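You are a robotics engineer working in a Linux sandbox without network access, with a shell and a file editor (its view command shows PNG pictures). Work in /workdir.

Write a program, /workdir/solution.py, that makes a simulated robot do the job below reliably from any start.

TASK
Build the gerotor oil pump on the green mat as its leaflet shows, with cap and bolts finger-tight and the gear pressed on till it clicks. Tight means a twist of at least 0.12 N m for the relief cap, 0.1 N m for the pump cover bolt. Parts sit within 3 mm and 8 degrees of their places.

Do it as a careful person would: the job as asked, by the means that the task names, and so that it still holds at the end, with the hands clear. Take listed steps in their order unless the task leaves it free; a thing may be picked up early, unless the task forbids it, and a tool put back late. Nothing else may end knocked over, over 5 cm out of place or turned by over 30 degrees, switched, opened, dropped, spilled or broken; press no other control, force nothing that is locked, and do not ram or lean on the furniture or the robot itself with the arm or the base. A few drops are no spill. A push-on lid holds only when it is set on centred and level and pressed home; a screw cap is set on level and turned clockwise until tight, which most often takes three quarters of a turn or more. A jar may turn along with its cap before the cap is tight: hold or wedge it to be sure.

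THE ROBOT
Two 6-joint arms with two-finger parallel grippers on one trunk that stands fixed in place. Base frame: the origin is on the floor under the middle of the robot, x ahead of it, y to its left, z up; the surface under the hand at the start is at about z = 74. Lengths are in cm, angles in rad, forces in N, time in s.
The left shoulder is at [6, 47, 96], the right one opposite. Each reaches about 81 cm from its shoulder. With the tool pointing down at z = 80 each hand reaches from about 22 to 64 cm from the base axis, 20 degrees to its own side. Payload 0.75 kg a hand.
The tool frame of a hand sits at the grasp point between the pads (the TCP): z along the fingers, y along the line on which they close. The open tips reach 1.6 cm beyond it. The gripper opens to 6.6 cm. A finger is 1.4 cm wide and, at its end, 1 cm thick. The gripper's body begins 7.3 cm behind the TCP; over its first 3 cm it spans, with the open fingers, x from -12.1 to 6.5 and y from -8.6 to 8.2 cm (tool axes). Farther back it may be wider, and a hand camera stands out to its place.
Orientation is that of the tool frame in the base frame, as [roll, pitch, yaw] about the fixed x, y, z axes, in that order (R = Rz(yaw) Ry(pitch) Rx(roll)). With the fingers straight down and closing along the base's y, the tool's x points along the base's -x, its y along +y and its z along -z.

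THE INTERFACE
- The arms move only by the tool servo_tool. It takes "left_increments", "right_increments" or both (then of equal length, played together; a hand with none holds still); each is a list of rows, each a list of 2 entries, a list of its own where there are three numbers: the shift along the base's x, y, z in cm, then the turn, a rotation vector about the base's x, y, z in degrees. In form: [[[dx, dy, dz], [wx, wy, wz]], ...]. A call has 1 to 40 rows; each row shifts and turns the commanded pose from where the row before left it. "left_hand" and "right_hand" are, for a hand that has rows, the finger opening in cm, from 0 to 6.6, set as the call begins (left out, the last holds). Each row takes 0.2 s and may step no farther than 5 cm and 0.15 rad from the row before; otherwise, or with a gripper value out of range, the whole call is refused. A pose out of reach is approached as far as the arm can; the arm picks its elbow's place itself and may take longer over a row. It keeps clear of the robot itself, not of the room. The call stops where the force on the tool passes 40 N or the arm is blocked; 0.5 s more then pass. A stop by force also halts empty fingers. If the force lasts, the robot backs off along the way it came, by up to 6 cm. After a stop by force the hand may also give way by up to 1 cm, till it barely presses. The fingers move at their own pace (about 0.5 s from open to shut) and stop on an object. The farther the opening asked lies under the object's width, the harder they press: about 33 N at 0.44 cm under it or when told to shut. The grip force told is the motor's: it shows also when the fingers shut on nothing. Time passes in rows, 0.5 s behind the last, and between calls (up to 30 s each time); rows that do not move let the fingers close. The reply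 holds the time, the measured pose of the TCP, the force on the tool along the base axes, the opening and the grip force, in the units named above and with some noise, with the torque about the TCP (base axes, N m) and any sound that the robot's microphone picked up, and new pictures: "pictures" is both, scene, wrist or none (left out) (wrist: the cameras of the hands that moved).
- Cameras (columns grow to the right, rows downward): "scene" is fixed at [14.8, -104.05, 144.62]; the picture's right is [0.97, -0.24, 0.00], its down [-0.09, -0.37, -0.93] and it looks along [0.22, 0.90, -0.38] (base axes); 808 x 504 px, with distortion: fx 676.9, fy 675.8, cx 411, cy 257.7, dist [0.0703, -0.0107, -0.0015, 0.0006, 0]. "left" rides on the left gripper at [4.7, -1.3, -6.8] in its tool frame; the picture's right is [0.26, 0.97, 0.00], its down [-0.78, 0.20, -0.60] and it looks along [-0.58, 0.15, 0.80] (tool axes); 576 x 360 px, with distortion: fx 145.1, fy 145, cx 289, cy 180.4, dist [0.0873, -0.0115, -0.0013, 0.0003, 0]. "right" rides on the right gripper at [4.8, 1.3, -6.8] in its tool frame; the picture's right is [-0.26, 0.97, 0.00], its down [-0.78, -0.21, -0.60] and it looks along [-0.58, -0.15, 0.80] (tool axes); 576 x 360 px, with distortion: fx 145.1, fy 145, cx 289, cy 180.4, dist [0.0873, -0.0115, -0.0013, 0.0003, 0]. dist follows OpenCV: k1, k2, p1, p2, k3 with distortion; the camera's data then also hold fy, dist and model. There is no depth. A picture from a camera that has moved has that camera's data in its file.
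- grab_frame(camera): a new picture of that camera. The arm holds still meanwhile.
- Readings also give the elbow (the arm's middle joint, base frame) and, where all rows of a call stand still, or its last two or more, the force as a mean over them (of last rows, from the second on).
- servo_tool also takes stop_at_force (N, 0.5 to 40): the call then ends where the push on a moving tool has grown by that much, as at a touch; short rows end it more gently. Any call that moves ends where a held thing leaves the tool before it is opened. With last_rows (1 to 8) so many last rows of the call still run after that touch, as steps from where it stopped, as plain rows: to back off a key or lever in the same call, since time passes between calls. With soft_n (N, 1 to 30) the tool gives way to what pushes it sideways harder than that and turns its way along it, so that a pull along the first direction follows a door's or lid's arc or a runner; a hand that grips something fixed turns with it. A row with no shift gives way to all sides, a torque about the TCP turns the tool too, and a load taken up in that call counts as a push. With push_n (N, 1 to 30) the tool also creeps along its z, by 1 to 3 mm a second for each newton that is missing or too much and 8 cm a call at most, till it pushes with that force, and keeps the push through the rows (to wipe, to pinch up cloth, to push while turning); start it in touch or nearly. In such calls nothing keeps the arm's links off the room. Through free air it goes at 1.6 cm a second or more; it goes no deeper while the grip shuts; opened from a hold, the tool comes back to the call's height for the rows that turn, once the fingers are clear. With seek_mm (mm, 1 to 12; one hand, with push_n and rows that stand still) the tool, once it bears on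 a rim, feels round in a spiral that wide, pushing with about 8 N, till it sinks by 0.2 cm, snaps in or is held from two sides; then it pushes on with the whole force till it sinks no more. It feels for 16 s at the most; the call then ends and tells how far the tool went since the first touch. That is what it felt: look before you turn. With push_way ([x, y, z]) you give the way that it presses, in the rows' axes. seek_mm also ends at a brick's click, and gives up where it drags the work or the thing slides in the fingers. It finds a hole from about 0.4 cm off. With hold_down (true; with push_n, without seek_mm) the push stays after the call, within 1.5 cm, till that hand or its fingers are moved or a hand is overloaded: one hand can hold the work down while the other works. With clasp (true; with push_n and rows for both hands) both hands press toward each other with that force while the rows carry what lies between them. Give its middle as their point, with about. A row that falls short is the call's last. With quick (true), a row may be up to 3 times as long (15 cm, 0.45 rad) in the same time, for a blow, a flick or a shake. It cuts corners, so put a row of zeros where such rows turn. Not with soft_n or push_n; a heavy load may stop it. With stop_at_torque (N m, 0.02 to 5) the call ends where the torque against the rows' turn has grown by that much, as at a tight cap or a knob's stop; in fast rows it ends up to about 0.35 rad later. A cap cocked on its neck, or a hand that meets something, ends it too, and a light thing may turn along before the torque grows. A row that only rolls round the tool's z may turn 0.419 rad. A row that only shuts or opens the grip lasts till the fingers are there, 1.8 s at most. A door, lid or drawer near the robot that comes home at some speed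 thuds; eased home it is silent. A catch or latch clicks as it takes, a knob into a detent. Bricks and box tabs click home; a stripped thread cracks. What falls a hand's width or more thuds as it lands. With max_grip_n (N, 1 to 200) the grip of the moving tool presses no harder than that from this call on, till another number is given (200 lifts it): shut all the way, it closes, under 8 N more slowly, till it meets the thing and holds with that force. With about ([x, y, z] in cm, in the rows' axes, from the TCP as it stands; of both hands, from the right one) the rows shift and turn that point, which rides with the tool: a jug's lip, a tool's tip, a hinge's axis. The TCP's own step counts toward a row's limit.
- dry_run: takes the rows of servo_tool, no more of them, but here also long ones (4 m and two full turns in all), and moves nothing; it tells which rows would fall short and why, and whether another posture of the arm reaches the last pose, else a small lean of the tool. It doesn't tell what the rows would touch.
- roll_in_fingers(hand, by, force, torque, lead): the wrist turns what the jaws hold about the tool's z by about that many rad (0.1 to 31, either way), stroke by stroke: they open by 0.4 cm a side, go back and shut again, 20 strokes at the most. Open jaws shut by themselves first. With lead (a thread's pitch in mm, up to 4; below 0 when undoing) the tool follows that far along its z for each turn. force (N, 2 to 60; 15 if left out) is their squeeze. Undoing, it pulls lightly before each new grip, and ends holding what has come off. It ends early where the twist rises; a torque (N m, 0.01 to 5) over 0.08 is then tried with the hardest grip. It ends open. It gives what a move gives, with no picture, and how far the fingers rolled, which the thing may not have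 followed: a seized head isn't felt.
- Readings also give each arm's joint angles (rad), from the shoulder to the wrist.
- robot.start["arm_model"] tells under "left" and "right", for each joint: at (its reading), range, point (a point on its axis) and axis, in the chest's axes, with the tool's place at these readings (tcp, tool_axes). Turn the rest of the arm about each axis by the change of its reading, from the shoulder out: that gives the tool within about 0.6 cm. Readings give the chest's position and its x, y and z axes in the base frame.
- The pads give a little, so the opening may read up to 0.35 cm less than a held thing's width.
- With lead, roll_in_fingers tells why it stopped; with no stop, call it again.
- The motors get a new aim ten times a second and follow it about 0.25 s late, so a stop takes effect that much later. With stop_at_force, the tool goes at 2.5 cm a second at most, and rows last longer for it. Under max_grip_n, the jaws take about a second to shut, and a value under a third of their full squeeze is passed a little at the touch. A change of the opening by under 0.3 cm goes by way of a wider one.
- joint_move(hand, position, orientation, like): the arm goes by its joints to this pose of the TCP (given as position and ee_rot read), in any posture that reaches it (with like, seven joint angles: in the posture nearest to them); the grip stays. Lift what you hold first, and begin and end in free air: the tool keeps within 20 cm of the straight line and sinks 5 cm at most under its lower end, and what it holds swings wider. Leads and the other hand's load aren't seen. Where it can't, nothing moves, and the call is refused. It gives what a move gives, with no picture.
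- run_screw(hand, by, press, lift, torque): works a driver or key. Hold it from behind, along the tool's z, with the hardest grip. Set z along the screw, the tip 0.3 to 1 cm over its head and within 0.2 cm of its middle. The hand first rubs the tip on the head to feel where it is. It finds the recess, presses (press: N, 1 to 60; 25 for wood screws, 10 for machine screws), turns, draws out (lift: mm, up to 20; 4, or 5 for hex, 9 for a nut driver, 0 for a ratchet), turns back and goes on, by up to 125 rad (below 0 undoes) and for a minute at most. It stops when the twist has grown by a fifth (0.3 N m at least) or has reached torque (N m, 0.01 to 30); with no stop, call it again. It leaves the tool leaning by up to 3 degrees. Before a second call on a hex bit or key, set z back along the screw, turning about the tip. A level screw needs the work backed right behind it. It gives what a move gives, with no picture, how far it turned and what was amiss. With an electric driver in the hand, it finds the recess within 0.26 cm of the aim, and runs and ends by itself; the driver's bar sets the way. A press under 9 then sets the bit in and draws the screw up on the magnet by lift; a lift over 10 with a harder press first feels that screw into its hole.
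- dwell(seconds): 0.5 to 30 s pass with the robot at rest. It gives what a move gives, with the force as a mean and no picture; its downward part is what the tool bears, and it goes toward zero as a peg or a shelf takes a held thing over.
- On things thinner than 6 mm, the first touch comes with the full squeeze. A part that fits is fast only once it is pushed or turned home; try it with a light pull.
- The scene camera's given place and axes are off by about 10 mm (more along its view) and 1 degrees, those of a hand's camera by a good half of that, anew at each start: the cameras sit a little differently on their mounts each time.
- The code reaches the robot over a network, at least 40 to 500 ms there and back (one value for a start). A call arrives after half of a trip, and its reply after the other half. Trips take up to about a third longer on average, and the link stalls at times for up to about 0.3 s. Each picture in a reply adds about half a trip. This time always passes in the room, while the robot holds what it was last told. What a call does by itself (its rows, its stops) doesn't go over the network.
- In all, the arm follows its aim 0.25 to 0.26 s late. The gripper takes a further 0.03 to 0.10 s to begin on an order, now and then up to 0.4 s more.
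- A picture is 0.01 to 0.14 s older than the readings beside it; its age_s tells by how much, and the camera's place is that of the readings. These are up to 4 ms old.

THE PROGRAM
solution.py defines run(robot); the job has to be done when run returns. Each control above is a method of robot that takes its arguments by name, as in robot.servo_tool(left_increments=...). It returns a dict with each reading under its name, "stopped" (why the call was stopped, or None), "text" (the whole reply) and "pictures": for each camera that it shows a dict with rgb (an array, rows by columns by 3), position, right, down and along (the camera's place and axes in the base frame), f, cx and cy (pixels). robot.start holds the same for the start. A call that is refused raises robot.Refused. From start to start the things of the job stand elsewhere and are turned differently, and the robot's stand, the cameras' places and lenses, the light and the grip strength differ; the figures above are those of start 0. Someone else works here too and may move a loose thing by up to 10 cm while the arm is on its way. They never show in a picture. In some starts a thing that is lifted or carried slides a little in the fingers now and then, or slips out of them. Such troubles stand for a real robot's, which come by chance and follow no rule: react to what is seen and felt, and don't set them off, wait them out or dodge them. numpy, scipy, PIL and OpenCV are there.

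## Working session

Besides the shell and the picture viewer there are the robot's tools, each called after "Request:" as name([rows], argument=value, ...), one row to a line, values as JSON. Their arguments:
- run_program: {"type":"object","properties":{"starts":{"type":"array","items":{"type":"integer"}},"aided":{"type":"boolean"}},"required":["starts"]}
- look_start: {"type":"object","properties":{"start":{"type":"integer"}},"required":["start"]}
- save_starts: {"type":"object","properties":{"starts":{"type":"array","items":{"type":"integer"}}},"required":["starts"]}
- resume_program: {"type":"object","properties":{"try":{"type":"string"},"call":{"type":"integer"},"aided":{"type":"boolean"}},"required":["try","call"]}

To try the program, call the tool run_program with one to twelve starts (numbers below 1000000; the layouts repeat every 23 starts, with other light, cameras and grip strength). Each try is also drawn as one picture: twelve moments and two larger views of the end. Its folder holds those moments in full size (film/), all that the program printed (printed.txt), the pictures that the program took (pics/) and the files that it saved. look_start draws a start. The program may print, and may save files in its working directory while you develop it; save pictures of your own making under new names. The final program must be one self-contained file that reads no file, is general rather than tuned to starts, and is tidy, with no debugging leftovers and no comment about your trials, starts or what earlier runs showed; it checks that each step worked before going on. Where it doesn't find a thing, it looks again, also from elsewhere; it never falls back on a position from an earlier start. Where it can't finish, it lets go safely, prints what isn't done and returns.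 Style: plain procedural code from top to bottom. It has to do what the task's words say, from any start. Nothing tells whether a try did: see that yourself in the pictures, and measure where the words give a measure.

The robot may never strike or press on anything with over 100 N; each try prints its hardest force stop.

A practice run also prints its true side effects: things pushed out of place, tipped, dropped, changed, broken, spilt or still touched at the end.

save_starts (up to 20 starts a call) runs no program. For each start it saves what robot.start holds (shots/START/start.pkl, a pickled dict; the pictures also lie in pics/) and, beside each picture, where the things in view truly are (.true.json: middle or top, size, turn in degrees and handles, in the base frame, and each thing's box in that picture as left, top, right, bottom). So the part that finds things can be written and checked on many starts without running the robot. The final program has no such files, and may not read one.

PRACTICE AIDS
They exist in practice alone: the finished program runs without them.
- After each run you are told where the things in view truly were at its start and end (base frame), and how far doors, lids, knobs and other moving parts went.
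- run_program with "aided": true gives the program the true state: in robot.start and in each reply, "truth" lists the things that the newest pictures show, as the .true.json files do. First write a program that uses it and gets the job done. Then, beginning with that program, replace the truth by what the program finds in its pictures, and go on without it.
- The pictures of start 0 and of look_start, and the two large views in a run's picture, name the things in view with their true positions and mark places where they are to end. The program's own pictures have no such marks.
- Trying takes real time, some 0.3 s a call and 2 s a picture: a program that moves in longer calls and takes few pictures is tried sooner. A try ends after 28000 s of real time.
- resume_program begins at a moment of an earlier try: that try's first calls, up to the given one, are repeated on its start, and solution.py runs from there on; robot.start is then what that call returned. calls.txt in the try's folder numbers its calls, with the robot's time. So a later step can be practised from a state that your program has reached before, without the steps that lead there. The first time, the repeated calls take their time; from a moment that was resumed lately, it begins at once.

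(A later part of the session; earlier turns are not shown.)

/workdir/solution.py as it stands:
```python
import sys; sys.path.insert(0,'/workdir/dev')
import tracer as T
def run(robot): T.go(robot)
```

```bash
cd /workdir; cat dev/drv.py dev/tracer.py dev/o.sh build.py; ls runs/022_start288 runs/022_start212; du -sh runs; df -h . | tail -1
```

```text
"""dev driver: wraps sol with logging"""
import sys,pickle,time,copy,traceback,importlib
import numpy as np, cv2
import sol
from sol import *
np.set_printoptions(suppress=True,precision=2,linewidth=220)
D={'n':0,'pics':[],'truth':{},'calls':0,'t0':time.time(),'quiet':False}
NAMES={'pump body':'body','outer rotor':'outer rotor','inner rotor with shaft':'inner rotor','pump cover':'cover','brass relief plunger':'plunger','red relief spring':'spring','relief cap':'cap','drive gear':'gear'}
MID={'body':(0,.97,2.05),'outer rotor':(0,0,.7),'inner rotor':(0,0,2.2),'cover':(0,0,1),'plunger':(0,0,.8),'spring':(0,0,1.2),'cap':(0,0,.95),'gear':(0,0,.9),'bolt 1':(0,0,-.2),'bolt 2':(0,0,-.2)}
def note_truth(r):
    for t in r.get('truth') or []:
        n=NAMES.get(t['name'])
        if t['name']=='pump cover bolt':
            c=[b for b in('bolt 1','bolt 2') if known(b)]
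            if len(c)==2: n=min(c,key=lambda b:length(where(b)[:3,3]-t['centre']))
        if n: D['truth'][n]=dict(t,call=D['calls'])
def true_pose(n,t=None):
    t=t or D['truth'][n]
    return upright(*t['centre'],np.radians(t['yaw']+(30 if n.startswith(('cap','bolt')) else 0)))@frame(-np.array(MID[n]))
def tr(*names):
    for n in names:
        if n in D['truth'] and known(n):
            t=D['truth'][n]; W=where(n)
            print('   truth',n,t['centre'],'yaw',t['yaw'],'tilt',t['tilt'],'foot',t['foot_top_z'],'| est-true',carry(W,MID[n])-t['centre'],'yaw',round(np.degrees(wrap(yaw_of(W)-yaw_of(true_pose(n)))),1),'lean',round(np.degrees(lean_of(W)),1),'(stale)' if t['call']<D['calls'] else '')
class Spy:
    def __init__(s,r): s.r=r; s.start=r.start; s.Refused=r.Refused
    def __getattr__(s,control):
        def f(**k):
            flush(); r=getattr(s.r,control)(**k); D['calls']+=1; D['last']=r; note_truth(r)
            D.setdefault('moves',[]).append((D['calls'],r.get('time'),{x:v for x,v in k.items() if 'incre' not in x},{h:(np.copy(world[h]['aim']),world[h]['joints'].copy(),world[h]['sag'].copy(),world[h]['band'].copy(),r.get(h+'_force'),r.get(h+'_gripper_width'),r.get(h+'_gripper_force')) for h in HANDS}))
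            if r.get('stopped'): print('   STOP',D['calls'],r['stopped'][:110])
            t=[l for l in r['text'].split('\n') if not l.startswith(('left_','right_','chest','time','stopped','stops so far','left joints allow','right joints allow')) and 'picture' not in l and 'truth' not in l[:8] and l.strip()]
            if t: print('   TEXT',D['calls'],' | '.join(t)[:160])
            return r
        return f
_match=sol.match
def match(view,name,farthest=45):
    f=_match(view,name,farthest); view.setdefault('log',[]).append(f"{name}:{f['score']:.2f}/{f['count']:.0f}/{f.get('strain',0):.0f}"); return f
sol.match=match
_hv=sol.hand_view
def hand_view(hand,picture):
    flush(); reply=D.get('last',{})
    v=_hv(hand,picture); D['view']=v; v['n']=D['n']; D['n']+=1; v['call']=D['calls']
    D['snap']=D.get('snap',[]); D['snap'].append({'hand':hand,'picture':picture,'world':snap(),'call':D['calls'],'truth':reply.get('truth')})
    return v
sol.hand_view=hand_view
def snap(): return {k:(x if k=='walls' else copy.deepcopy(x)) for k,x in world.items() if k!='robot'}
def flush():
    v=D.pop('view',None)
    if v is None: return
    print(f"  pic {v['n']} call {v['call']} {v['hand']}",' '.join(x for x in v.get('log',[])[-14:] if not x.endswith(':0.00/0/0') and (not D.get('only') or x.split(':')[0] in D['only'])))
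    D['snap'][-1]['after']=snap()
_tr=sol.take_readings
def take_readings(r):
    flush(); _tr(r)
sol.take_readings=take_readings
def begin(robot):
    sys.stdout=open('out.txt','w',buffering=1); D['t0']=time.time()
def end():
    flush(); pickle.dump(D.get('snap',[]),open('snap.pkl','wb')); pickle.dump(D.get('moves',[]),open('moves.pkl','wb')); print('calls',D['calls'],'pics',D['n'],'real',round(time.time()-D['t0']),'cpu',round(time.process_time()),'sim',D.get('last',{}).get('time'))
def truth_init(robot):
    T=robot.start['truth']; s=[1,1,.02,.002,.002,.1]
    for t in T:
        if t['name'] in NAMES: n=NAMES[t['name']]; set_node(n,None,true_pose(n,t),s)
def seed(start):
    st=pickle.load(open(f'/workdir/shots/{start%23}/start.pkl','rb'))
    import json,glob
    seen={}
    for f in sorted(glob.glob(f'/workdir/shots/{start%23}/pics/*.true.json')):
        d=json.load(open(f)); d=d if isinstance(d,list) else d.get('things',d)
        for t in d: seen[(t['name'],tuple(t['centre']))]=t
    s=[.3,.3,.02,.002,.002,.05]
    for t in seen.values():
        if t['name'] in NAMES: n=NAMES[t['name']]; set_node(n,None,true_pose(n,t),s)
    i=where('inner rotor')[:3,3]
    for k,t in enumerate(sorted([t for t in seen.values() if t['name']=='pump cover bolt'],key=lambda t:length(i-t['centre']))): set_node(f'bolt {k+1}',None,true_pose('bolt 1',t),s)
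    set_node('rack',None,upright(i[0],i[1],74,yaw_of(where('spring'))),s)
    for n,h in RACK_HOLES.items(): set_node(n,'rack',h,[.08,.08,.03,.003,.003,.05])
    outline_mat(carry(where('rack'),[(x,y,0) for x in (-6.5,35.5) for y in (-6,33)]*2))
def start_no():
    import os; return int(os.getcwd().split('start')[-1].split('_')[0])
def resume(robot,run,call):
    import glob
    S=pickle.load(open(glob.glob(f'/workdir/runs/*{run}/snap.pkl')[-1],'rb')); s=[s for s in S if s['call']<=call][-1]
    world.clear(); world.update(s['after'],robot=robot); D['calls']=call; sol.take_readings(robot.start); D['last']=robot.start
"""wraps the main steps of sol with logging"""
from drv import *
import drv, functools
def short(a):
    if isinstance(a,str): return a
    if isinstance(a,np.ndarray) and a.shape==(4,4): return f'{a[:3,3].round(1)}t{np.degrees(min(tilt_of(a),lean_of(a))):.0f}'
    if isinstance(a,float): return f'{a:.2f}'
    return ''
def wrapf(name,after=None,before=True):
    f=getattr(sol,name)
    def g(*a,**k):
        flush()
        if before: print(f"# {name}",*[short(x) for x in a],f"@{D['calls']}")
        r=f(*a,**k); flush()
        if after: after(r,*a)
        return r
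    setattr(sol,name,g)
def st(h,t=''):
    r=D['last']; print('  ',t,'tip',carry(where(h),TIP),'Fz',r[h+'_force'][2],'p %.1f'%pressure(h),'tw %.3f lag %.0f'%(twist_of(h,r),-1000*slack_of(h)[5]),'w',r[h+'_gripper_width'])
def inhand(n): P=world['pose'][n]; print('   in hand',n,P[:3,3],'axis',P[:3,2],'w',world[world['parent'][n]]['opening']); tr(n)
def install():
    wrapf('survey',lambda r:[tr(n) for n in ('body','cover','inner rotor')]); wrapf('choose_arm',lambda r:print('   main',world['main']))
    wrapf('fit'); wrapf('inspect',lambda r,n:tr(n)); wrapf('pick',lambda r,h,n,g:inhand(n)); wrapf('put',lambda r,h,n,p:tr(n)); wrapf('insert',lambda r,n:tr(n,'body'))
    wrapf('check_hold',lambda r,h,n:inhand(n),False); wrapf('lower',lambda r,h,g,*a:print('   lowered %.2f'%r,'miss',miss_of(h,g,*a[:1])[:2],'p %.1f'%pressure(h)),False)
    wrapf('check_home',lambda r,n,*a:(print('   seated',r,world['pose'][n][:3,3],'lean %.0f yaw %.0f'%(np.degrees(lean_of(world['pose'][n])),np.degrees(yaw_of(world['pose'][n])))),tr(n,'body')))
    wrapf('screw_in',lambda r,n:tr(n,'body')); wrapf('press_on',lambda r,n:tr(n,'body')); wrapf('back_off'); wrapf('set_down'); wrapf('regain',lambda r,n:(print('   regained',n,world['parent'][n],where(n)[:3,3]),tr(n,'body'))); wrapf('true_up',lambda r,n:tr(n,'body'))
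    wrapf('take_hold',lambda r,h,n:(st(h,'hold %s z %.2f'%(r,world['pose'][n][2,3])),tr(n,'body')),False); wrapf('tighten',lambda r,h:print('   tight',r))
    wrapf('roll',lambda r,h,a,p=1,*x:st(h,'stroke' if p>.05 else 'creep %.0f'%(1000*world[h]['joints'][5])) if p<.2 else None,False)
    wrapf('spot',lambda r,v,n,*a:print('   spot',n,'%.2f'%r[0],short(r[1])) if r[0]>.4 or 'mat' in world else None,False)
    _p=print
    def trouble(*a):
        flush(); _p(*a,f"@{D['calls']}")
        if 'slipped' in str(a[-1]): _p('    lost at',carry(where(world['working']),TIP),'body',where('body')[:2,3],'t',D['last']['time'])
        if a[0]=='Trouble:': _p('    at',' < '.join(f.name for f in traceback.extract_tb(sys.exc_info()[2])[::-1] if f.name not in('g','persist')))
    sol.print=trouble
def go(robot):
    begin(robot); install()
    try: sol.run(Spy(robot))
    except Exception: traceback.print_exc(file=sys.stdout)
    finally: end()
#!/bin/bash
# usage: o.sh RUN_START from-pattern keep-regex
awk "/$2/{f=1} f" /workdir/runs/${1%%_*}_start${1##*_}/out.txt | grep -v "TEXT.*stops so far" | grep -E "$3" | sed 's/ | est-true/ |/; s/foot //; s/truth //; s/  */ /g; s/\[ /[/g; s/ \]/]/g' | cut -c1-${W:-170}
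import glob,sys
def source(): return '\n\n'.join(open(f).read().strip('\n')+'\n' for f in sorted(glob.glob('/workdir/src/s*.py')))
def write(path='/workdir/dev/sol.py'): open(path,'w').write(source())
if __name__=='__main__':
    write()
    if 'final' in sys.argv: write('/workdir/solution.py')
runs/022_start212:
calls.txt
film.png
moves.pkl
out.txt
printed.txt
solution.py

runs/022_start288:
calls.txt
film.png
moves.pkl
out.txt
printed.txt
solution.py
577M	runs
/dev/vda        252G  2.1G   80G   3% /
```

```bash
cd /workdir; grep -nE "^#|Trouble|STOP|lost" runs/022_start288/out.txt | cut -c1-170 | head -90
```

```text
1:# survey @0
19:# choose_arm @30
21:# inspect body @30
27:# fit outer rotor @36
28:# inspect outer rotor @36
34:# pick right outer rotor [0.2 0.  2.4]t0 @42
42:# insert outer rotor @58
51:# check_home outer rotor @80
56:# fit inner rotor @81
57:# pick right inner rotor [-0.1  0.1  3.8]t0 @81
65:# insert inner rotor @99
74:# check_home inner rotor @117
79:# fit plunger @118
80:# inspect plunger @118
84:# pick right plunger [-1.3 -0.   1.9]t57 @121
86:Trouble: the plunger is not where it was @124
88:# back_off @124
89:# regain plunger @128
94:# fit plunger @131
95:# inspect plunger @131
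99:# pick right plunger [-1.3 -0.   1.9]t57 @134
101:Trouble: the plunger is not where it was @138
103:# back_off @138
104:# regain plunger @142
109:# fit plunger @145
110:# inspect plunger @145
114:# pick right plunger [-1.3  0.   1.9]t57 @148
116:Trouble: the plunger is not where it was @152
118:# back_off @152
119:# regain plunger @156
124:# fit plunger @159
125:# inspect plunger @159
129:# pick right plunger [-1.3 -0.   1.9]t57 @162
131:Trouble: the plunger is not where it was @166
133:# back_off @166
134:# regain plunger @170
139:# fit plunger @173
140:# inspect plunger @173
144:# inspect gear @176
148:# pick right gear [-0.1 -0.1  2.8]t14 @180
156:# put right gear [42.3 -3.8 74. ]t0 @197
163:# inspect plunger @213
167:# pick right plunger [-1.3 -0.   1.9]t57 @216
169:Trouble: the plunger is not where it was @219
171:# back_off @219
172:# regain plunger @223
177:# fit plunger @226
178:# inspect plunger @226
182:# pick right plunger [-1.3 -0.   1.9]t57 @229
184:Trouble: the plunger is not where it was @233
186:# back_off @233
187:# regain plunger @237
192:# fit plunger @240
193:# inspect plunger @240
197:# pick right plunger [-1.3 -0.   1.9]t57 @243
199:Trouble: the plunger is not where it was @247
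201:# back_off @247
202:# regain plunger @251
207:# fit plunger @254
208:# inspect plunger @254
212:# pick right plunger [-1.3  0.   1.9]t57 @257
214:Trouble: the plunger is not where it was @261
216:# back_off @261
217:# regain plunger @265
222:# fit plunger @268
223:# inspect plunger @268
227:# pick right plunger [-1.3 -0.   1.9]t57 @271
229:Trouble: the plunger is not where it was @275
231:# back_off  @275
```

```bash
cd /workdir; sed -n 1,20p runs/022_start288/out.txt | cut -c1-250; sed -n 79,104p runs/022_start288/out.txt | cut -c1-250
```

```text
# survey @0
  pic 0 call 12 right 
   spot body 0.87 [ 46.9 -16.3  74. ]t0
   spot outer rotor 0.75 [41.  -0.6 74. ]t0
   spot gear 0.63 [ 62.6 -17.8  74. ]t0
   spot rack 0.88 [30.7  0.5 74. ]t0
   spot cap 0.80 [ 47.8 -25.2  74. ]t0
   spot plunger 0.56 [63.4 -9.2 74. ]t0
  pic 1 call 14 right body:0.88/271/1 gear:0.59/35/0 cap:0.80/43/0 outer rotor:0.68/100/1
   spot cover 0.86 [54.2  1.9 74. ]t0
   spot plunger 0.72 [62.6 -9.7 74. ]t0
  pic 2 call 16 right gear:0.68/123/0 cover:0.85/135/0 plunger:0.80/24/0 gear:0.68/124/0 cover:0.85/135/0 plunger:0.80/24/0
  pic 3 call 26 left body:0.66/36/1 bolt 1:0.71/46/0 bolt 2:0.69/49/0 cover:0.76/74/0 inner rotor:0.67/138/1 outer rotor:0.80/93/1 rack:0.73/391/1 body:0.69/36/0 bolt 1:0.70/46/0 bolt 2:0.69/49/0
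  pic 4 call 28 left body:0.77/153/1 cover:0.80/75/1 outer rotor:0.81/86/3 body:0.77/153/0 cover:0.80/75/1 outer rotor:0.81/86/2
  pic 5 call 30 left cover:0.78/144/1 gear:0.55/30/0 plunger:0.62/36/1 cover:0.78/144/1 gear:0.55/30/0 plunger:0.63/44/1
   truth body [46.5, -16.1, 76.0] yaw -79.0 tilt 0 foot [74.0, 78.1] | est-true [0.05 0.1  0.06] yaw -0.6 lean 0.0 
   truth cover [55.4, -0.1, 75.0] yaw -22.0 tilt 0 foot [74.0, 76.0] | est-true [0.16 0.07 0.01] yaw 179.9 lean 0.0 
   truth inner rotor [32.5, 0.1, 78.2] yaw -65.0 tilt 0 foot [74.9, 81.5] | est-true [0.11 0.11 0.  ] yaw 0.2 lean 0.0 
# choose_arm @30
   main right
# fit plunger @118
# inspect plunger @118
  pic 26 call 121 right cover:0.76/65/0 gear:0.67/329/4
   spot plunger 0.72 [ 64.9 -12.2  74.6]t90
   truth plunger [63.7, -11.7, 74.8] yaw -17.0 tilt 0 foot [74.0, 75.6] | est-true [ 0.47 -0.37 -0.22] yaw -165.8 lean 90.0 
# pick right plunger [-1.3 -0.   1.9]t57 @121
  pic 27 call 124 right gear:0.71/305/0 plunger:0.40/48/1 cover:0.88/5/0
Trouble: the plunger is not where it was @124
    at expect < pick < shift < fetch < fit
# back_off @124
# regain plunger @128
  pic 28 call 131 right body:0.77/410/0 inner rotor:0.74/80/0 outer rotor:0.62/170/0 cover:0.79/62/0 cap:0.83/72/1 rack:0.67/117/1 gear:0.62/21/0 plunger:0.66/15/0
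   regained plunger None [ 64.96 -12.09  74.  ]
   truth plunger [63.7, -11.7, 74.8] yaw -17.0 tilt 0 foot [74.0, 75.6] | est-true [ 1.26 -0.39  0.  ] yaw -165.7 lean 0.0 
   truth body [46.5, -16.1, 76.0] yaw -79.0 tilt 0 foot [74.0, 78.1] | est-true [ 0.13 -0.25  0.07] yaw -0.7 lean 0.1 
# fit plunger @131
# inspect plunger @131
  pic 29 call 134 right cover:0.63/24/0 gear:0.65/349/2
   spot plunger 0.70 [ 65.1 -12.1  74.6]t90
   truth plunger [63.7, -11.7, 74.8] yaw -17.0 tilt 0 foot [74.0, 75.6] | est-true [ 0.44 -0.4  -0.21] yaw -164.7 lean 90.0 
# pick right plunger [-1.3 -0.   1.9]t57 @134
  pic 30 call 138 right gear:0.70/310/0 plunger:0.42/47/1 cover:0.62/11/0
Trouble: the plunger is not where it was @138
    at expect < pick < shift < fetch < fit
# back_off @138
# regain plunger @142
```

View /workdir/runs/022_start288/film.png

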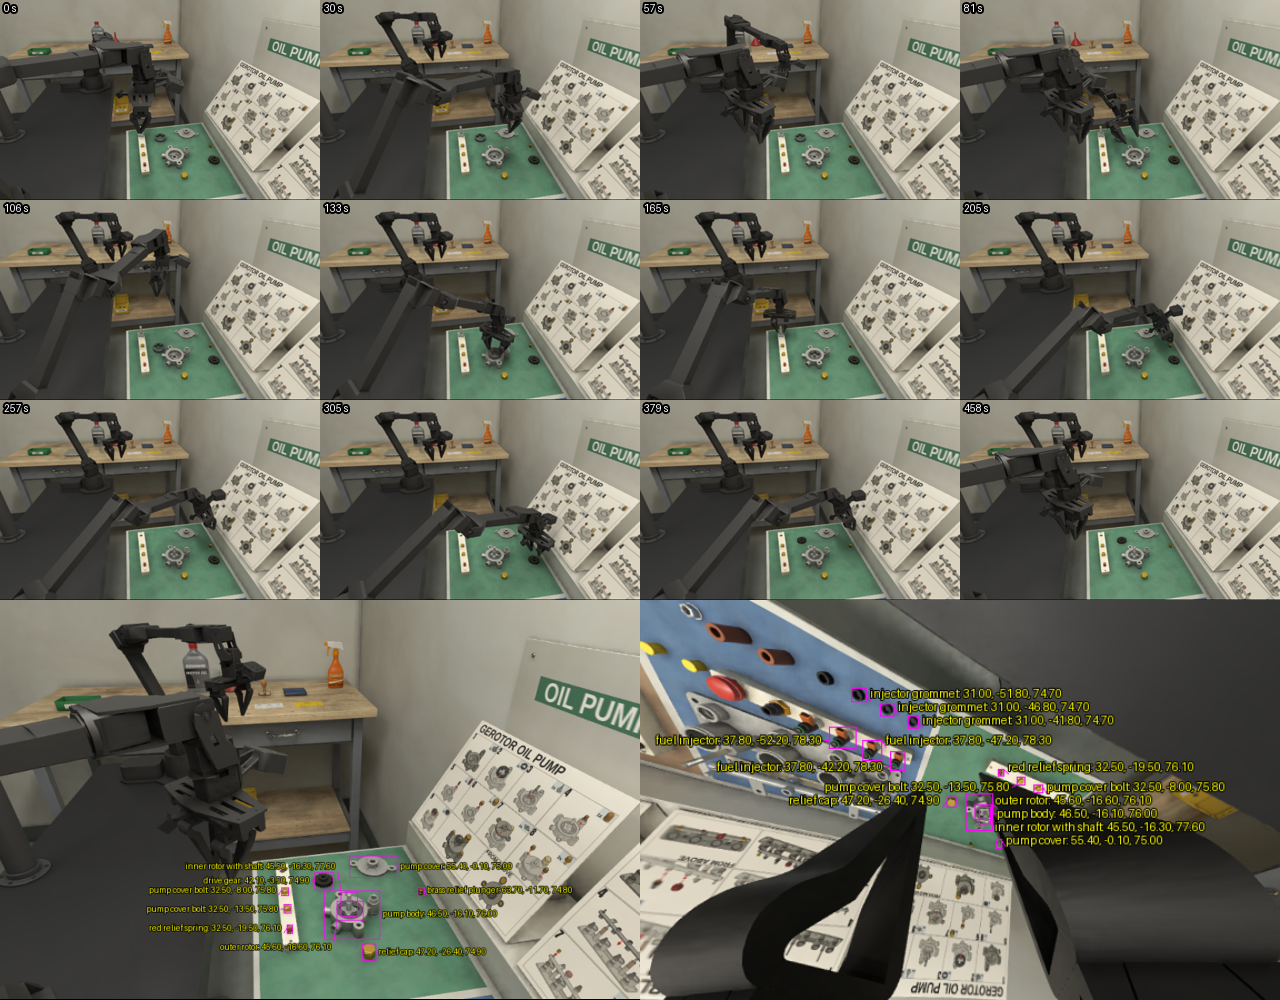

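```bash
cd /workdir; grep -nE "^#|Trouble|STOP|lost" runs/022_start212/out.txt | cut -c1-110 | awk 'NR<75'
```

```text
1:# survey @0
18:# choose_arm @30
20:# inspect body @30
24:# inspect outer rotor @35
28:# pick left outer rotor [ 0.  -0.   2.5]t7 @38
36:# put left outer rotor [59.8 18.6 74. ]t0 @54
43:# inspect body @71
47:# inspect gear @76
51:# pick right gear [-0.2  0.   2.8]t14 @79
59:# put right gear [53.9 -7.9 74. ]t0 @95
66:# inspect body @112
70:# pick right body [2.8 2.1 3.3]t0 @115
78:# put right body [ 44.1 -11.7  74. ]t0 @135
85:# inspect body @151
89:# pick right body [ 0.2 -3.4  3.3]t0 @154
97:# put right body [ 40.1 -13.6  74. ]t0 @168
104:# inspect body @183
108:# pick right body [ 0.2 -3.4  3.3]t0 @186
116:# put right body [ 40.1 -13.6  74. ]t0 @201
123:# inspect body @216
127:# pick right body [ 0.2 -3.4  3.3]t0 @219
135:# put right body [ 40.1 -13.6  74. ]t0 @234
142:# inspect body @249
146:# pick right body [ 0.2 -3.4  3.3]t0 @252
154:# put right body [ 40.1 -13.6  74. ]t0 @268
161:# inspect body @284
165:# pick right body [ 0.2 -3.4  3.3]t0 @287
173:# put right body [ 40.1 -13.6  74. ]t0 @303
180:# inspect body @319
184:# pick right body [ 0.2 -3.4  3.3]t0 @322
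192:# put right body [ 40.1 -13.6  74. ]t0 @337
199:# inspect body @352
203:# pick right body [ 0.2 -3.4  3.3]t0 @355
211:# put right body [ 40.1 -13.6  74. ]t0 @371
218:Trouble: the body could not be brought within reach @387
220:# back_off @387
221:# inspect body @391
225:# pick right body [ 0.2 -3.4  3.3]t0 @394
233:# put right body [ 40.1 -13.6  74. ]t0 @414
240:# inspect body @430
244:# pick right body [ 0.2 -3.4  3.3]t0 @433
252:# put right body [ 40.1 -13.6  74. ]t0 @452
259:# inspect body @467
263:# pick right body [ 0.2 -3.4  3.3]t0 @470
271:# put right body [ 40.1 -13.6  74. ]t0 @485
278:# inspect body @500
282:# pick right body [ 0.2 -3.4  3.3]t0 @503
290:# put right body [ 40.1 -13.6  74. ]t0 @517
297:# inspect body @532
301:# pick right body [ 0.2 -3.4  3.3]t0 @535
309:# put right body [ 40.1 -13.6  74. ]t0 @550
316:# inspect body @566
320:# pick right body [ 0.2 -3.4  3.3]t0 @569
328:# put right body [ 40.1 -13.6  74. ]t0 @587
335:# inspect body @603
339:# pick right body [ 0.2 -3.4  3.3]t0 @606
347:# put right body [ 40.1 -13.6  74. ]t0 @623
354:# inspect body @639
358:# pick right body [ 0.2 -3.4  3.3]t0 @642
366:# put right body [ 40.1 -13.6  74. ]t0 @661
373:# inspect body @676
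377:# pick right body [ 0.2 -3.4  3.3]t0 @679
385:# put right body [ 40.1 -13.6  74. ]t0 @694
392:# inspect body @709
396:# pick left body [-2.   2.8  3.2]t46 @712
404:# put left body [48.  12.9 74. ]t0 @730
411:Trouble: the body could not be brought within reach @745
413:# back_off @745
414:# inspect body @749
418:# fit outer rotor @752
419:# inspect outer rotor @752
423:# pick left outer rotor [ 0.  -0.   2.5]t7 @755
431:# insert outer rotor @768
439:# check_home outer rotor @787
```

View /workdir/runs/022_start212/film.png

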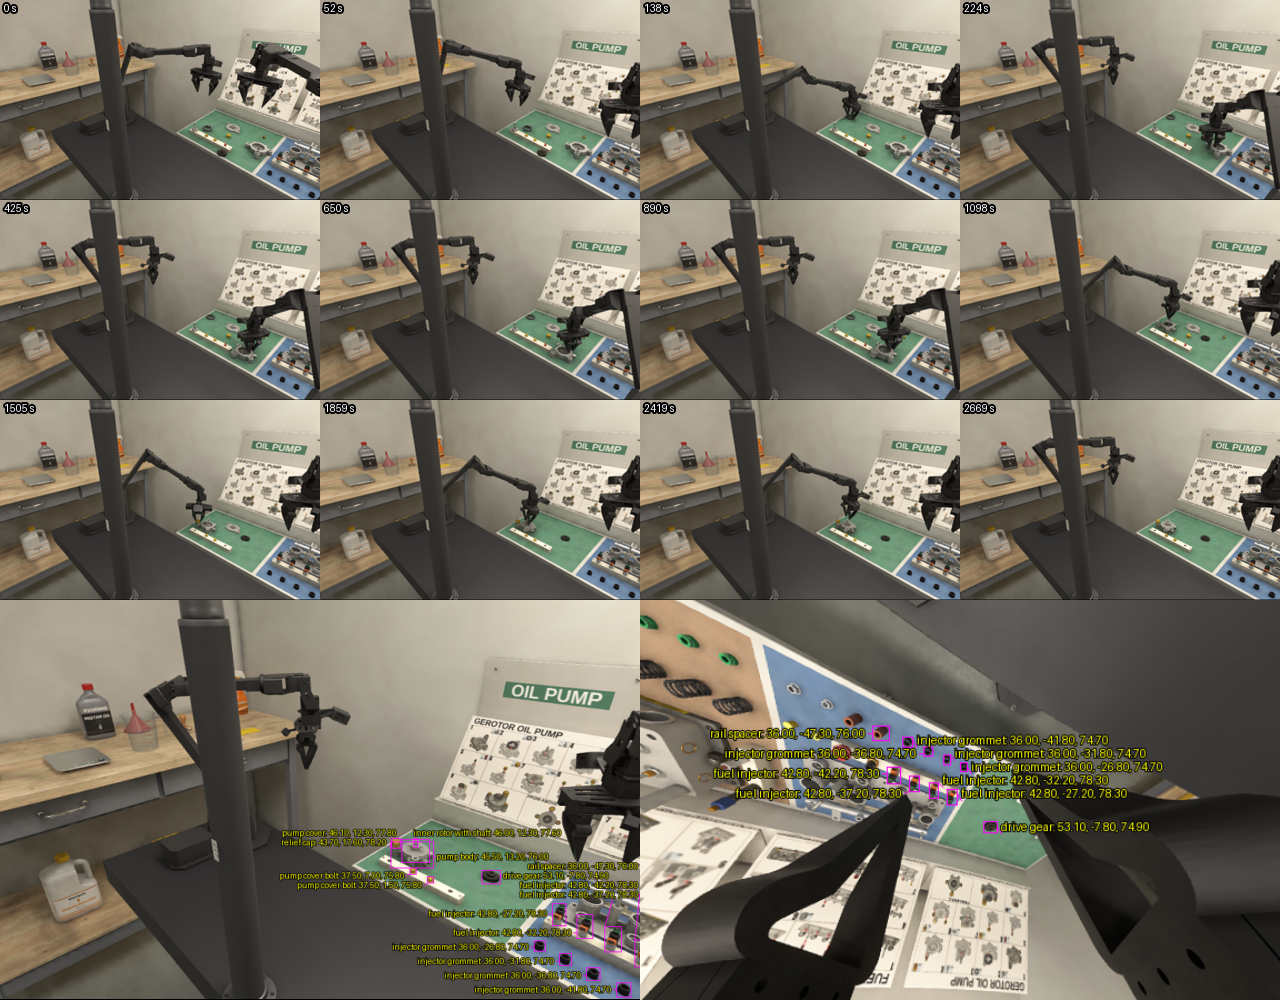

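```bash
cd /workdir; W=200 dev/o.sh 022_212 "# fit cover" "." | grep -v "^ *lowered" | head -70
```

```text
# fit cover @1117
# inspect cover @1117
 pic 214 call 1121 left gear:0.77/291/0
 spot cover 0.79 [59.1 2.2 74.]t0
 cover [58.0, 2.1, 75.0] yaw -119.0 tilt 0 [74.0, 76.0] | [0.93 0.17 0.01] yaw -179.5 lean 0.0 
# pick left cover [0.2 0.6 2.5]t33 @1121
 pic 215 call 1124 left cover:0.68/349/0 gear:0.76/283/0
 pic 216 call 1126 left cover:0.64/330/1 gear:0.75/268/0
 pic 217 call 1131 left cover:0.61/279/0 gear:0.75/169/0
 pic 218 call 1133 left cover:0.63/257/1 gear:0.74/205/1
 in hand cover [0.72 0.01 2.38] axis [-0.56 0.01 -0.83] w 2.58
 cover [57.7, 2.5, 78.3] yaw -117.0 tilt 0 [77.3, 79.3] | [0.86 0.14 0.06] yaw 178.6 lean 0.5 
# insert cover @1136
 pic 219 call 1140 left cover:0.64/252/1
 in hand cover [0.72 0.01 2.39] axis [-0.56 0.01 -0.83] w 2.58
 cover [46.0, 12.6, 83.2] yaw -155.0 tilt 0 [82.2, 84.2] | [0.78 0.07 0.1] yaw 179.1 lean 1.3 
 pic 220 call 1142 left body:0.68/383/0 cover:0.67/251/0 inner rotor:0.69/59/0 outer rotor:0.45/119/0 gear:0.61/13/0 rack:0.78/183/0 bolt 1:0.77/46/0 bolt 2:0.77/15/0 cap:0.61/26/1
 cover [46.0, 12.1, 77.8] yaw -154.0 tilt 0 [76.8, 78.8] | [0.88 0.1 0.06] yaw 175.3 lean 1.0 
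 body [45.6, 13.2, 76.0] yaw 21.0 tilt 0 [74.0, 78.1] | [0.81 0.01 0.07] yaw 0.4 lean 0.2 
# check_home cover @1164
 pic 221 call 1165 left body:0.41/519/3
 pic 222 call 1168 left body:0.43/402/2
 pic 223 call 1170 left cover:0.49/270/0 cover:0.49/264/0 cover:0.49/263/0 cover:0.48/266/0 cover:0.48/271/0 cover:0.48/273/0 cover:0.48/275/1 cover:0.48/277/0 cover:0.47/277/0 cover:0.50/283/1 cover:
 seated True [0. -0.01 2.73] lean 0 yaw 4
 cover [46.0, 12.1, 77.8] yaw -154.0 tilt 0 [76.8, 78.8] | [0.92 0.2 -0.05] yaw -179.8 lean 0.5 
 body [45.6, 13.2, 76.0] yaw 21.0 tilt 0 [74.0, 78.1] | [0.95 0.02 0.07] yaw 1.2 lean 0.2 
# true_up cover @1170
 pic 224 call 1172 left body:0.49/416/1 cover:0.71/215/0 inner rotor:0.37/35/0 rack:0.65/335/2 bolt 1:0.64/64/0 cap:0.43/113/8 bolt 2:0.67/57/0
 pic 225 call 1174 left body:0.50/427/2 cover:0.65/206/0 inner rotor:0.33/37/0 rack:0.62/322/0 bolt 1:0.59/60/0 cap:0.57/117/2 bolt 2:0.60/77/0
 hold True z 2.75 tip [46.65 12.41 77.51] Fz 1.3 p 0.0 tw 0.020 lag 0 w 2.54
 cover [46.0, 12.1, 77.8] yaw -144.0 tilt 0 [76.8, 78.8] | [0.88 0.16 -0.03] yaw 170.6 lean 0.2 
 body [45.6, 13.2, 76.0] yaw 21.0 tilt 0 [74.0, 78.1] | [0.89 -0.02 0.07] yaw 1.6 lean 0.2 
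# check_home cover @1187
 pic 226 call 1188 left cover:0.42/266/0 cover:0.41/269/0 cover:0.43/258/0 cover:0.43/263/0 cover:0.42/253/0 cover:0.43/260/0 cover:0.42/262/0 cover:0.43/265/0 cover:0.44/268/0 cover:0.58/205/4 cover:
 seated True [-0. -0.04 2.77] lean 0 yaw 10
 cover [46.0, 12.2, 77.8] yaw -148.0 tilt 0 [76.8, 78.8] | [0.91 0.08 -0.01] yaw -179.6 lean 0.2 
 body [45.6, 13.2, 76.0] yaw 21.0 tilt 0 [74.0, 78.1] | [0.92 0.01 0.07] yaw 1.8 lean 0.2 
 pic 227 call 1190 left body:0.57/419/0 cover:0.67/217/0 inner rotor:0.48/34/0 rack:0.61/287/1 cap:0.68/112/0 bolt 2:0.62/66/0 bolt 1:0.68/37/0
 pic 228 call 1192 left body:0.52/435/0 cover:0.63/216/0 inner rotor:0.46/35/0 cap:0.67/116/0 rack:0.60/233/0 bolt 2:0.64/60/0 bolt 1:0.75/22/0
 hold True z 2.78 tip [46.73 12.38 77.6] Fz 1.0 p 0.0 tw 0.016 lag -0 w 2.55
 cover [46.1, 12.1, 77.8] yaw -138.0 tilt 0 [76.8, 78.8] | [0.82 0.19 0.01] yaw 170.4 lean 0.3 
 body [45.6, 13.2, 76.0] yaw 21.0 tilt 0 [74.0, 78.1] | [0.92 0.02 0.07] yaw 1.8 lean 0.2 
# check_home cover @1206
 pic 229 call 1207 left cover:0.43/258/0 cover:0.41/275/0 cover:0.42/284/0 cover:0.42/273/0 cover:0.44/272/0 cover:0.43/269/0 cover:0.44/274/0 cover:0.44/269/0 cover:0.44/274/0 cover:0.56/218/4 cover:
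 seated True [-0.02 -0.05 2.84] lean 1 yaw 10
 cover [46.0, 12.2, 77.8] yaw -147.0 tilt 0 [76.8, 78.8] | [0.92 0.1 0.06] yaw 179.8 lean 0.3 
 body [45.6, 13.2, 76.0] yaw 21.0 tilt 0 [74.0, 78.1] | [0.94 0.05 0.07] yaw 1.8 lean 0.2 
 pic 230 call 1210 left body:0.56/423/0 cover:0.68/209/0 inner rotor:0.48/33/0 rack:0.62/299/0 cap:0.68/113/0 bolt 2:0.63/67/0 bolt 1:0.66/40/0
 pic 231 call 1212 left body:0.53/436/0 cover:0.63/206/0 inner rotor:0.45/37/0 cap:0.66/117/0 bolt 2:0.64/65/1 rack:0.61/246/1 bolt 1:0.76/28/0
 hold True z 2.84 tip [46.83 12.34 77.87] Fz 0.6 p 0.0 tw -0.026 lag -2 w 2.54
 cover [46.0, 12.2, 77.8] yaw -142.0 tilt 0 [76.8, 78.8] | [0.93 0.13 0.06] yaw 174.9 lean 0.3 
 body [45.6, 13.2, 76.0] yaw 21.0 tilt 0 [74.0, 78.1] | [0.94 0.08 0.07] yaw 1.9 lean 0.2 
# check_home cover @1221
 pic 232 call 1222 left cover:0.43/266/3 cover:0.42/281/4 cover:0.41/285/4 cover:0.43/280/4 cover:0.43/274/4 cover:0.44/273/4 cover:0.44/278/4 cover:0.44/279/4 cover:0.46/272/4 cover:0.50/219/7 cover:
 seated True [-0.05 0.03 2.94] lean 1 yaw 5
 cover [46.0, 12.3, 77.8] yaw -152.0 tilt 0 [76.8, 78.8] | [0.86 0.13 0.16] yaw -179.9 lean 0.4 
 body [45.6, 13.2, 76.0] yaw 21.0 tilt 0 [74.0, 78.1] | [0.94 0.11 0.07] yaw 1.8 lean 0.2 
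 pic 233 call 1225 left body:0.61/405/0 cover:0.71/219/0 inner rotor:0.52/32/0 rack:0.66/326/0 bolt 1:0.61/61/0 cap:0.70/112/0 bolt 2:0.65/58/0
 pic 234 call 1227 left body:0.59/420/0 cover:0.69/208/0 inner rotor:0.56/37/0 cap:0.63/116/0 rack:0.63/299/1 bolt 2:0.62/78/0 bolt 1:0.64/44/0
 hold True z 2.95 tip [46.75 12.4 77.97] Fz 0.2 p 0.0 tw -0.013 lag 1 w 2.53
 cover [45.9, 12.3, 77.8] yaw -145.0 tilt 0 [76.8, 78.8] | [0.96 0.16 0.17] yaw 173.0 lean 0.3 
 body [45.6, 13.2, 76.0] yaw 21.0 tilt 0 [74.0, 78.1] | [0.95 0.14 0.07] yaw 1.6 lean 0.2 
# check_home cover @1240
 pic 235 call 1241 left cover:0.48/274/1 cover:0.44/279/1 cover:0.45/287/1 cover:0.45/280/1 cover:0.46/283/1 cover:0.46/276/1 cover:0.47/279/1 cover:0.47/277/1 cover:0.48/266/1 cover:0.49/271/1 cover:
 seated True [-0.07 0.07 3.01] lean 1 yaw 8
 cover [45.9, 12.3, 77.8] yaw -150.0 tilt 0 [76.8, 78.8] | [0.87 0.18 0.23] yaw -180.0 lean 0.5 
 body [45.6, 13.2, 76.0] yaw 21.0 tilt 0 [74.0, 78.1] | [0.9 0.13 0.07] yaw 0.7 lean 0.2 
Trouble: the cover is not in line with the body @1241
 at true_up < fit
# back_off @1241
```

```bash
cd /workdir; cat dev/mock.py dev/mock.sh dev/lay.py; sed -n 1,22p runs/022_start212/out.txt | cut -c1-150
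```

```text
"""kinematic mock of the planner: no robot, no vision"""
from lay import *
LOG=[]
def _move(hand,goal,opening=None,**k):
    j=sol.joints_for(hand,goal)
    if j is None: raise RuntimeError(f'{hand} unreachable {goal[:3,3]}')
    a=world[hand]
    if opening is not None: a['opening']=opening
    pts=obstacles(M['skip']); r=min(room_round(forward(a['chain'],q)[0],gripper_boxes(a['opening']),pts) for q in np.linspace(a['joints'],j,12))
    if r<.05: LOG.append(f'!room {r:.2f} {M["now"]} at {goal[:3,3].round()}')
    a['joints']=a['aim']=j
M={'skip':[],'now':''}
def _lower(hand,goal,point=TIP,force=4):
    world[hand]['joints']=sol.joints_for(hand,goal); return 0.
def _pause(hand,rows=1,opening=None,**k):
    if opening is not None: world[hand]['opening']=opening if opening else HOLDS[kind_of(M['now'])][1]-.1
    return {}
def _inspect(n):
    M['skip']=[]; M['now']=n
    v=view_of(top_of(n),12) or view_of(top_of(n),17)
    if not v: LOG.append('!no view '+n)
_pick=sol.pick
def pick(h,n,g):
    M['now']=n; M['skip']=[n,world['parent'][n]]; LOG.append(f"{n[:3]}{n[-1] if 'bolt' in n else ''}:{h[0]}{np.degrees(tilt_of(where(n)@g)):.0f}"+(f"[{drags_for(h,n,where(n)@g):.1f}/{free_run(h,n):.1f}]" if drags_for(h,n,where(n)@g)>0 else '')); _pick(h,n,g)
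_put=sol.put
def put(h,n,p): LOG[-1]+='>'; _put(h,n,p)
sol.pick=pick; sol.put=put
sol.move=_move; sol.lower=_lower; sol.pause=_pause; sol.inspect=_inspect
sol.settle=lambda h,g,*a,**k:None
sol.press=lambda *a,**k:None
sol.picture_by=lambda h:{'hand':h}
sol.measure=lambda *a:True
sol.prominence=lambda *a:1
def build(k,prep=None):
    LOG.clear(); load(k)
    if prep: prep()
    t=time.time(); choose_arm(); LOG.append(world['main']); ims=[top(k,3.0,(230,255))]
    try:
        call_on(world['main']); sol.place_body(); ims.append(top(k,3.0,(230,255)))
        for n in SEATS:
            sol.fetch(n); M['skip']=['body']+children_of('body'); seat=sol.insert(n); LOG[-1]+='/%.1f'%postures(world['main'],where(world['main']))[1][3]; sol.let_go(world['main'],n,'body',seat)
    except RuntimeError as e: LOG.append('!! '+str(e))
    print(k,' '.join(LOG),'%.0fs'%(time.time()-t)); return ims[-1]
if __name__=='__main__':
    ks=[int(a) for a in sys.argv[1:]] or range(23)
    ims=[build(k) for k in ks]; ims+=[ims[0]*0]*(-len(ims)%6)
    cv2.imwrite('../v/m%d.png'%ks[0],np.vstack([np.hstack(ims[i:i+6]) for i in range(0,len(ims),6)])[...,::-1])
#!/bin/bash
cd /workdir/dev; export OMP_NUM_THREADS=1 OPENBLAS_NUM_THREADS=1
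(python3 mock.py 0 1 2 3 4 5 6 7 8 9 10 11 > /tmp/m1.txt 2>&1 &  python3 mock.py 12 13 14 15 16 17 18 19 20 21 22 > /tmp/m2.txt 2>&1; wait); cat /tmp/m1.txt /tmp/m2.txt | sed 's#/-\?0\.[01]##g'
python3 -c "
import cv2,numpy as np
cv2.imwrite('../v/a.png',np.vstack([cv2.imread('../v/m0.png'),cv2.imread('../v/m12.png')]))"
from drv import *
import drv, json, glob, sol
def things(k):
    seen={}
    for f in sorted(glob.glob(f'/workdir/shots/{k}/pics/*.true.json')):
        d=json.load(open(f)); d=d if isinstance(d,list) else d.get('things',d)
        for t in d: seen[(t['name'],tuple(t['centre']))]=t
    return list(seen.values())
class R0:
    def __init__(s,k): s.start=pickle.load(open(f'/workdir/shots/{k}/start.pkl','rb'))
def load(k):
    start_world(R0(k)); seed(k)
    for h in HANDS: world[h]['aim']=world[h]['joints']
def top(k,sc=3.6,size=(300,300)):
    im=np.full((*size,3),255,np.uint8); px=lambda p:(int((42-p[1])*sc),int((92-p[0])*sc))
    for h,y in (('l',47),('r',-47)):
        for r in (53,72): cv2.circle(im,px((6,y)),int(r*sc),(200,200,255) if r==53 else (230,230,230),1)
    if known('rack'):
        Q=carry(where('rack'),[(-6,-7.5,0),(36,-7.5,0),(36,34.5,0),(-6,34.5,0)]); cv2.polylines(im,[np.array([px(p) for p in Q])],True,(0,160,0))
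    for n in THINGS:
        if known(n):
            for p in carry(where(n),shape_of(n)['edges'][:,:3]): cv2.circle(im,px(p),0,{'cap':(255,0,0),'plunger':(200,150,0),'spring':(255,0,0),'gear':(0,0,255),'cover':(0,150,150),'outer rotor':(150,0,150)}.get(n,(0,0,0)),-1)
    for t in things(k):
        if t['name'] not in NAMES and 'bolt' not in t['name'][-4:]: cv2.circle(im,px(t['centre']),3,(160,160,160),-1)
    cv2.putText(im,str(k),(3,14),0,.5,(0,0,0)); return im
if __name__=='__main__':
    ims=[]
    for k in range(23):
        try: load(k)
        except Exception as e: print(k,e)
        ims.append(top(k,3.0,(230,255))); print(k,[n for n in THINGS if not known(n)],end='; ')
    ims.append(ims[0]*0); cv2.imwrite('../v/a.png',np.vstack([np.hstack(ims[i:i+6]) for i in range(0,24,6)])[...,::-1])
# survey @0
  pic 0 call 12 right 
   spot body 0.81 [ 47.5 -17.8  74. ]t0
   spot outer rotor 0.70 [46.5 12.5 74. ]t0
   spot gear 0.68 [33.3 -5.3 74. ]t0
   spot rack 0.76 [38.7 15.4 74. ]t0
   spot plunger 0.67 [ 61.6 -14.9  74. ]t0
  pic 1 call 14 right body:0.87/299/1 outer rotor:0.59/229/0 plunger:0.71/15/0 rack:0.34/14/0
   spot cover 0.78 [58.4  2.6 74. ]t0
   spot cap 0.83 [48.6 -0.1 74. ]t0
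  pic 2 call 16 right cover:0.77/281/1 body:0.88/31/0 plunger:0.76/21/0 cover:0.77/281/1 body:0.88/31/0 plunger:0.74/21/0
  pic 3 call 26 left bolt 2:0.53/22/0 body:0.76/119/1 spring:0.77/21/0 gear:0.71/200/0 rack:0.61/368/1 inner rotor:0.48/42/0 outer rotor:0.73/83/1 cov
  pic 4 call 28 left rack:0.36/52/1 inner rotor:0.56/12/2 rack:0.42/53/0 body:0.79/263/0 outer rotor:0.91/147/0 cap:0.82/58/0 cover:0.78/29/0 inner ro
  pic 5 call 30 left cover:0.84/256/1 plunger:0.75/42/2 cover:0.84/256/1 plunger:0.75/43/2
   truth body [46.7, -17.3, 76.0] yaw 105.0 tilt 0 foot [74.0, 78.1] | est-true [0.95 0.05 0.06] yaw -0.3 lean 0.0 
   truth cover [58.0, 2.1, 75.0] yaw -119.0 tilt 0 foot [74.0, 76.0] | est-true [0.91 0.09 0.01] yaw -179.6 lean 0.0 
   truth inner rotor [37.5, 15.1, 78.2] yaw -65.0 tilt 0 foot [74.9, 81.5] | est-true [0.81 0.08 0.01] yaw 1.0 lean 0.0 
# choose_arm @30
   main left
# inspect body @30
  pic 6 call 35 right cover:0.84/21/1 outer rotor:0.94/5/0 rack:0.48/127/0 cap:0.81/4/0 plunger:0.79/21/0 spring:0.65/33/0
   spot body 0.69 [ 48.6 -17.   74. ]t0
```

```bash
cd /workdir; for s in 107 122 171 228 252; do echo == $s; grep -n -B4 -A7 "STOP.*force\|STOP.*N " runs/022_start$s/out.txt | grep -v " pic \|truth" | cut -c1-170 | head -24; done
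```

```text
== 107
599-   STOP 993 stopped in row 4 (left hand): the torque grew by the amount asked; the commanded pose is now the measured one
600-   stroke tip [39.   18.54 77.79] Fz 8.2 p 0.0 tw 0.050 lag -0 w 1.17
601-# tighten left @994
602:   STOP 996 stopped in row 2 (left hand): the force on the tool passed its limit at 43 N (the readings are from after the 
603-   creep 1966 tip [39.03 18.52 77.75] Fz 7.8 p 0.0 tw -0.022 lag -3 w 1.17
604-   creep 1957 tip [39.03 18.52 77.75] Fz 9.3 p 0.0 tw 0.089 lag 8 w 1.17
605-   creep 1942 tip [39.02 18.52 77.75] Fz 8.1 p 0.0 tw 0.079 lag 12 w 1.17
606-   creep 1923 tip [39.02 18.53 77.75] Fz 8.6 p 0.0 tw 0.080 lag 14 w 1.17
607-   creep 1902 tip [39.01 18.53 77.75] Fz 8.6 p 0.0 tw 0.078 lag 12 w 1.17
608-   creep 1883 tip [39.   18.53 77.75] Fz 8.2 p 0.0 tw 0.180 lag 14 w 1.17
609-   creep 1864 tip [39.   18.53 77.75] Fz 8.1 p 0.0 tw 0.159 lag 15 w 1.17
== 122
425-   STOP 644 stopped in row 40 (left hand): the torque grew by the amount asked; the commanded pose is now the measured one
426-   stroke tip [44.43 30.61 77.88] Fz 8.1 p -0.0 tw 0.020 lag -12 w 1.2
427-# tighten left @645
428-   creep -1450 tip [44.47 30.63 77.82] Fz 39.4 p 18.4 tw 0.194 lag -7 w 1.2
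429:   STOP 648 stopped in row 2 (left hand): the force on the tool passed its limit at 43 N (the readings are from after the 
430-   creep -1459 tip [44.44 30.6  77.85] Fz 8.7 p -0.0 tw -0.013 lag -15 w 1.2
431-   creep -1463 tip [44.44 30.6  77.85] Fz 8.1 p -0.0 tw 0.137 lag 1 w 1.21
432-   creep -1482 tip [44.44 30.61 77.85] Fz 8.8 p -0.0 tw 0.215 lag 2 w 1.21
433-   creep -1496 tip [44.45 30.61 77.86] Fz 9.0 p -0.0 tw 0.236 lag 8 w 1.21
434-   creep -1519 tip [44.44 30.61 77.86] Fz 8.7 p -0.0 tw 0.266 lag 5 w 1.21
435-   tight True
436-# check_home bolt 1 @657
--
520-   STOP 805 stopped in row 6 (left hand): the torque grew by the amount asked; the commanded pose is now the measured one
521-   stroke tip [40.06 21.04 77.8 ] Fz 6.8 p 0.0 tw 0.020 lag -4 w 1.16
522-# tighten left @806
523:   STOP 807 stopped in row 6 (left hand): the force on the tool passed its limit at 46 N (the readings are from after the 
524-   creep 2311 tip [40.07 21.04 77.77] Fz 8.2 p 0.0 tw 0.080 lag 5 w 1.16
525-   creep 2291 tip [40.06 21.04 77.77] Fz 7.6 p 0.0 tw 0.060 lag 6 w 1.16
526-   creep 2274 tip [40.06 21.04 77.78] Fz 8.1 p 0.1 tw 0.071 lag 8 w 1.16
527-   creep 2252 tip [40.06 21.04 77.78] Fz 7.9 p 0.1 tw 0.140 lag 7 w 1.16
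528-   creep 2236 tip [40.06 21.04 77.78] Fz 7.1 p 0.1 tw 0.110 lag 10 w 1.16
529-   creep 2214 tip [40.05 21.04 77.78] Fz 7.3 p 0.1 tw 0.120 lag 8 w 1.16
530-   creep 2195 tip [40.05 21.04 77.78] Fz 8.2 p 0.1 tw 0.180 lag 9 w 1.16
== 171
458-   STOP 753 stopped in row 3 (right hand): the torque grew by the amount asked; the commanded pose is now the measured one
459-   stroke tip [ 40.88 -17.33  77.96] Fz 6.7 p -0.0 tw -0.036 lag -10 w 1.19
460-# tighten right @754
461:   STOP 755 stopped in row 6 (right hand): the force on the tool passed its limit at 45 N (the readings are from after the
462-   creep 2086 tip [ 40.9  -17.32  77.84] Fz 7.4 p 0.0 tw 0.170 lag 4 w 1.19
463-   creep 2068 tip [ 40.9  -17.33  77.84] Fz 7.7 p 0.0 tw 0.179 lag 6 w 1.19
464-   creep 2046 tip [ 40.89 -17.32  77.84] Fz 7.4 p 0.0 tw 0.238 lag 4 w 1.19
465-   creep 2026 tip [ 40.89 -17.33  77.84] Fz 6.3 p 0.0 tw 0.226 lag 3 w 1.19
466-   tight True
467-# check_home bolt 1 @764
== 228
423-   STOP 711 stopped in row 14 (left hand): the torque grew by the amount asked; the commanded pose is now the measured one
424-   stroke tip [43.05 12.89 77.96] Fz 8.1 p -0.1 tw -0.008 lag -7 w 1.22
425-# tighten left @712
426:   STOP 713 stopped in row 6 (left hand): the force on the tool passed its limit at 45 N (the readings are from after the 
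427-   creep 1126 tip [43.08 12.89 77.67] Fz 7.8 p -0.1 tw 0.169 lag 10 w 1.22
428-   creep 1114 tip [43.08 12.89 77.67] Fz 7.5 p -0.1 tw 0.269 lag 17 w 1.22
429-   creep 1098 tip [43.07 12.89 77.68] Fz 6.2 p -0.1 tw 0.253 lag 21 w 1.22
430-   tight True
431-# check_home bolt 1 @721
433-   seated True [-4.88 -0.    3.33] lean 0 yaw -16
== 252
415-   STOP 687 stopped in row 8 (right hand): the torque grew by the amount asked; the commanded pose is now the measured one
416-   stroke tip [ 34.47 -14.09  77.77] Fz 7.3 p 0.0 tw -0.007 lag -12 w 1.2
417-# tighten right @688
418:   STOP 689 stopped in row 6 (right hand): the force on the tool passed its limit at 48 N (the readings are from after the
419-   creep 1650 tip [ 34.48 -14.09  77.74] Fz 7.6 p 0.1 tw 0.148 lag 6 w 1.2
420-   creep 1629 tip [ 34.47 -14.1   77.74] Fz 9.1 p 0.1 tw 0.236 lag 6 w 1.2
421-   creep 1612 tip [ 34.48 -14.1   77.74] Fz 7.8 p 0.1 tw 0.246 lag 9 w 1.2
422-   tight True
423-# check_home bolt 1 @697
425-   seated True [-4.91 -0.01  3.59] lean 0 yaw 164
```

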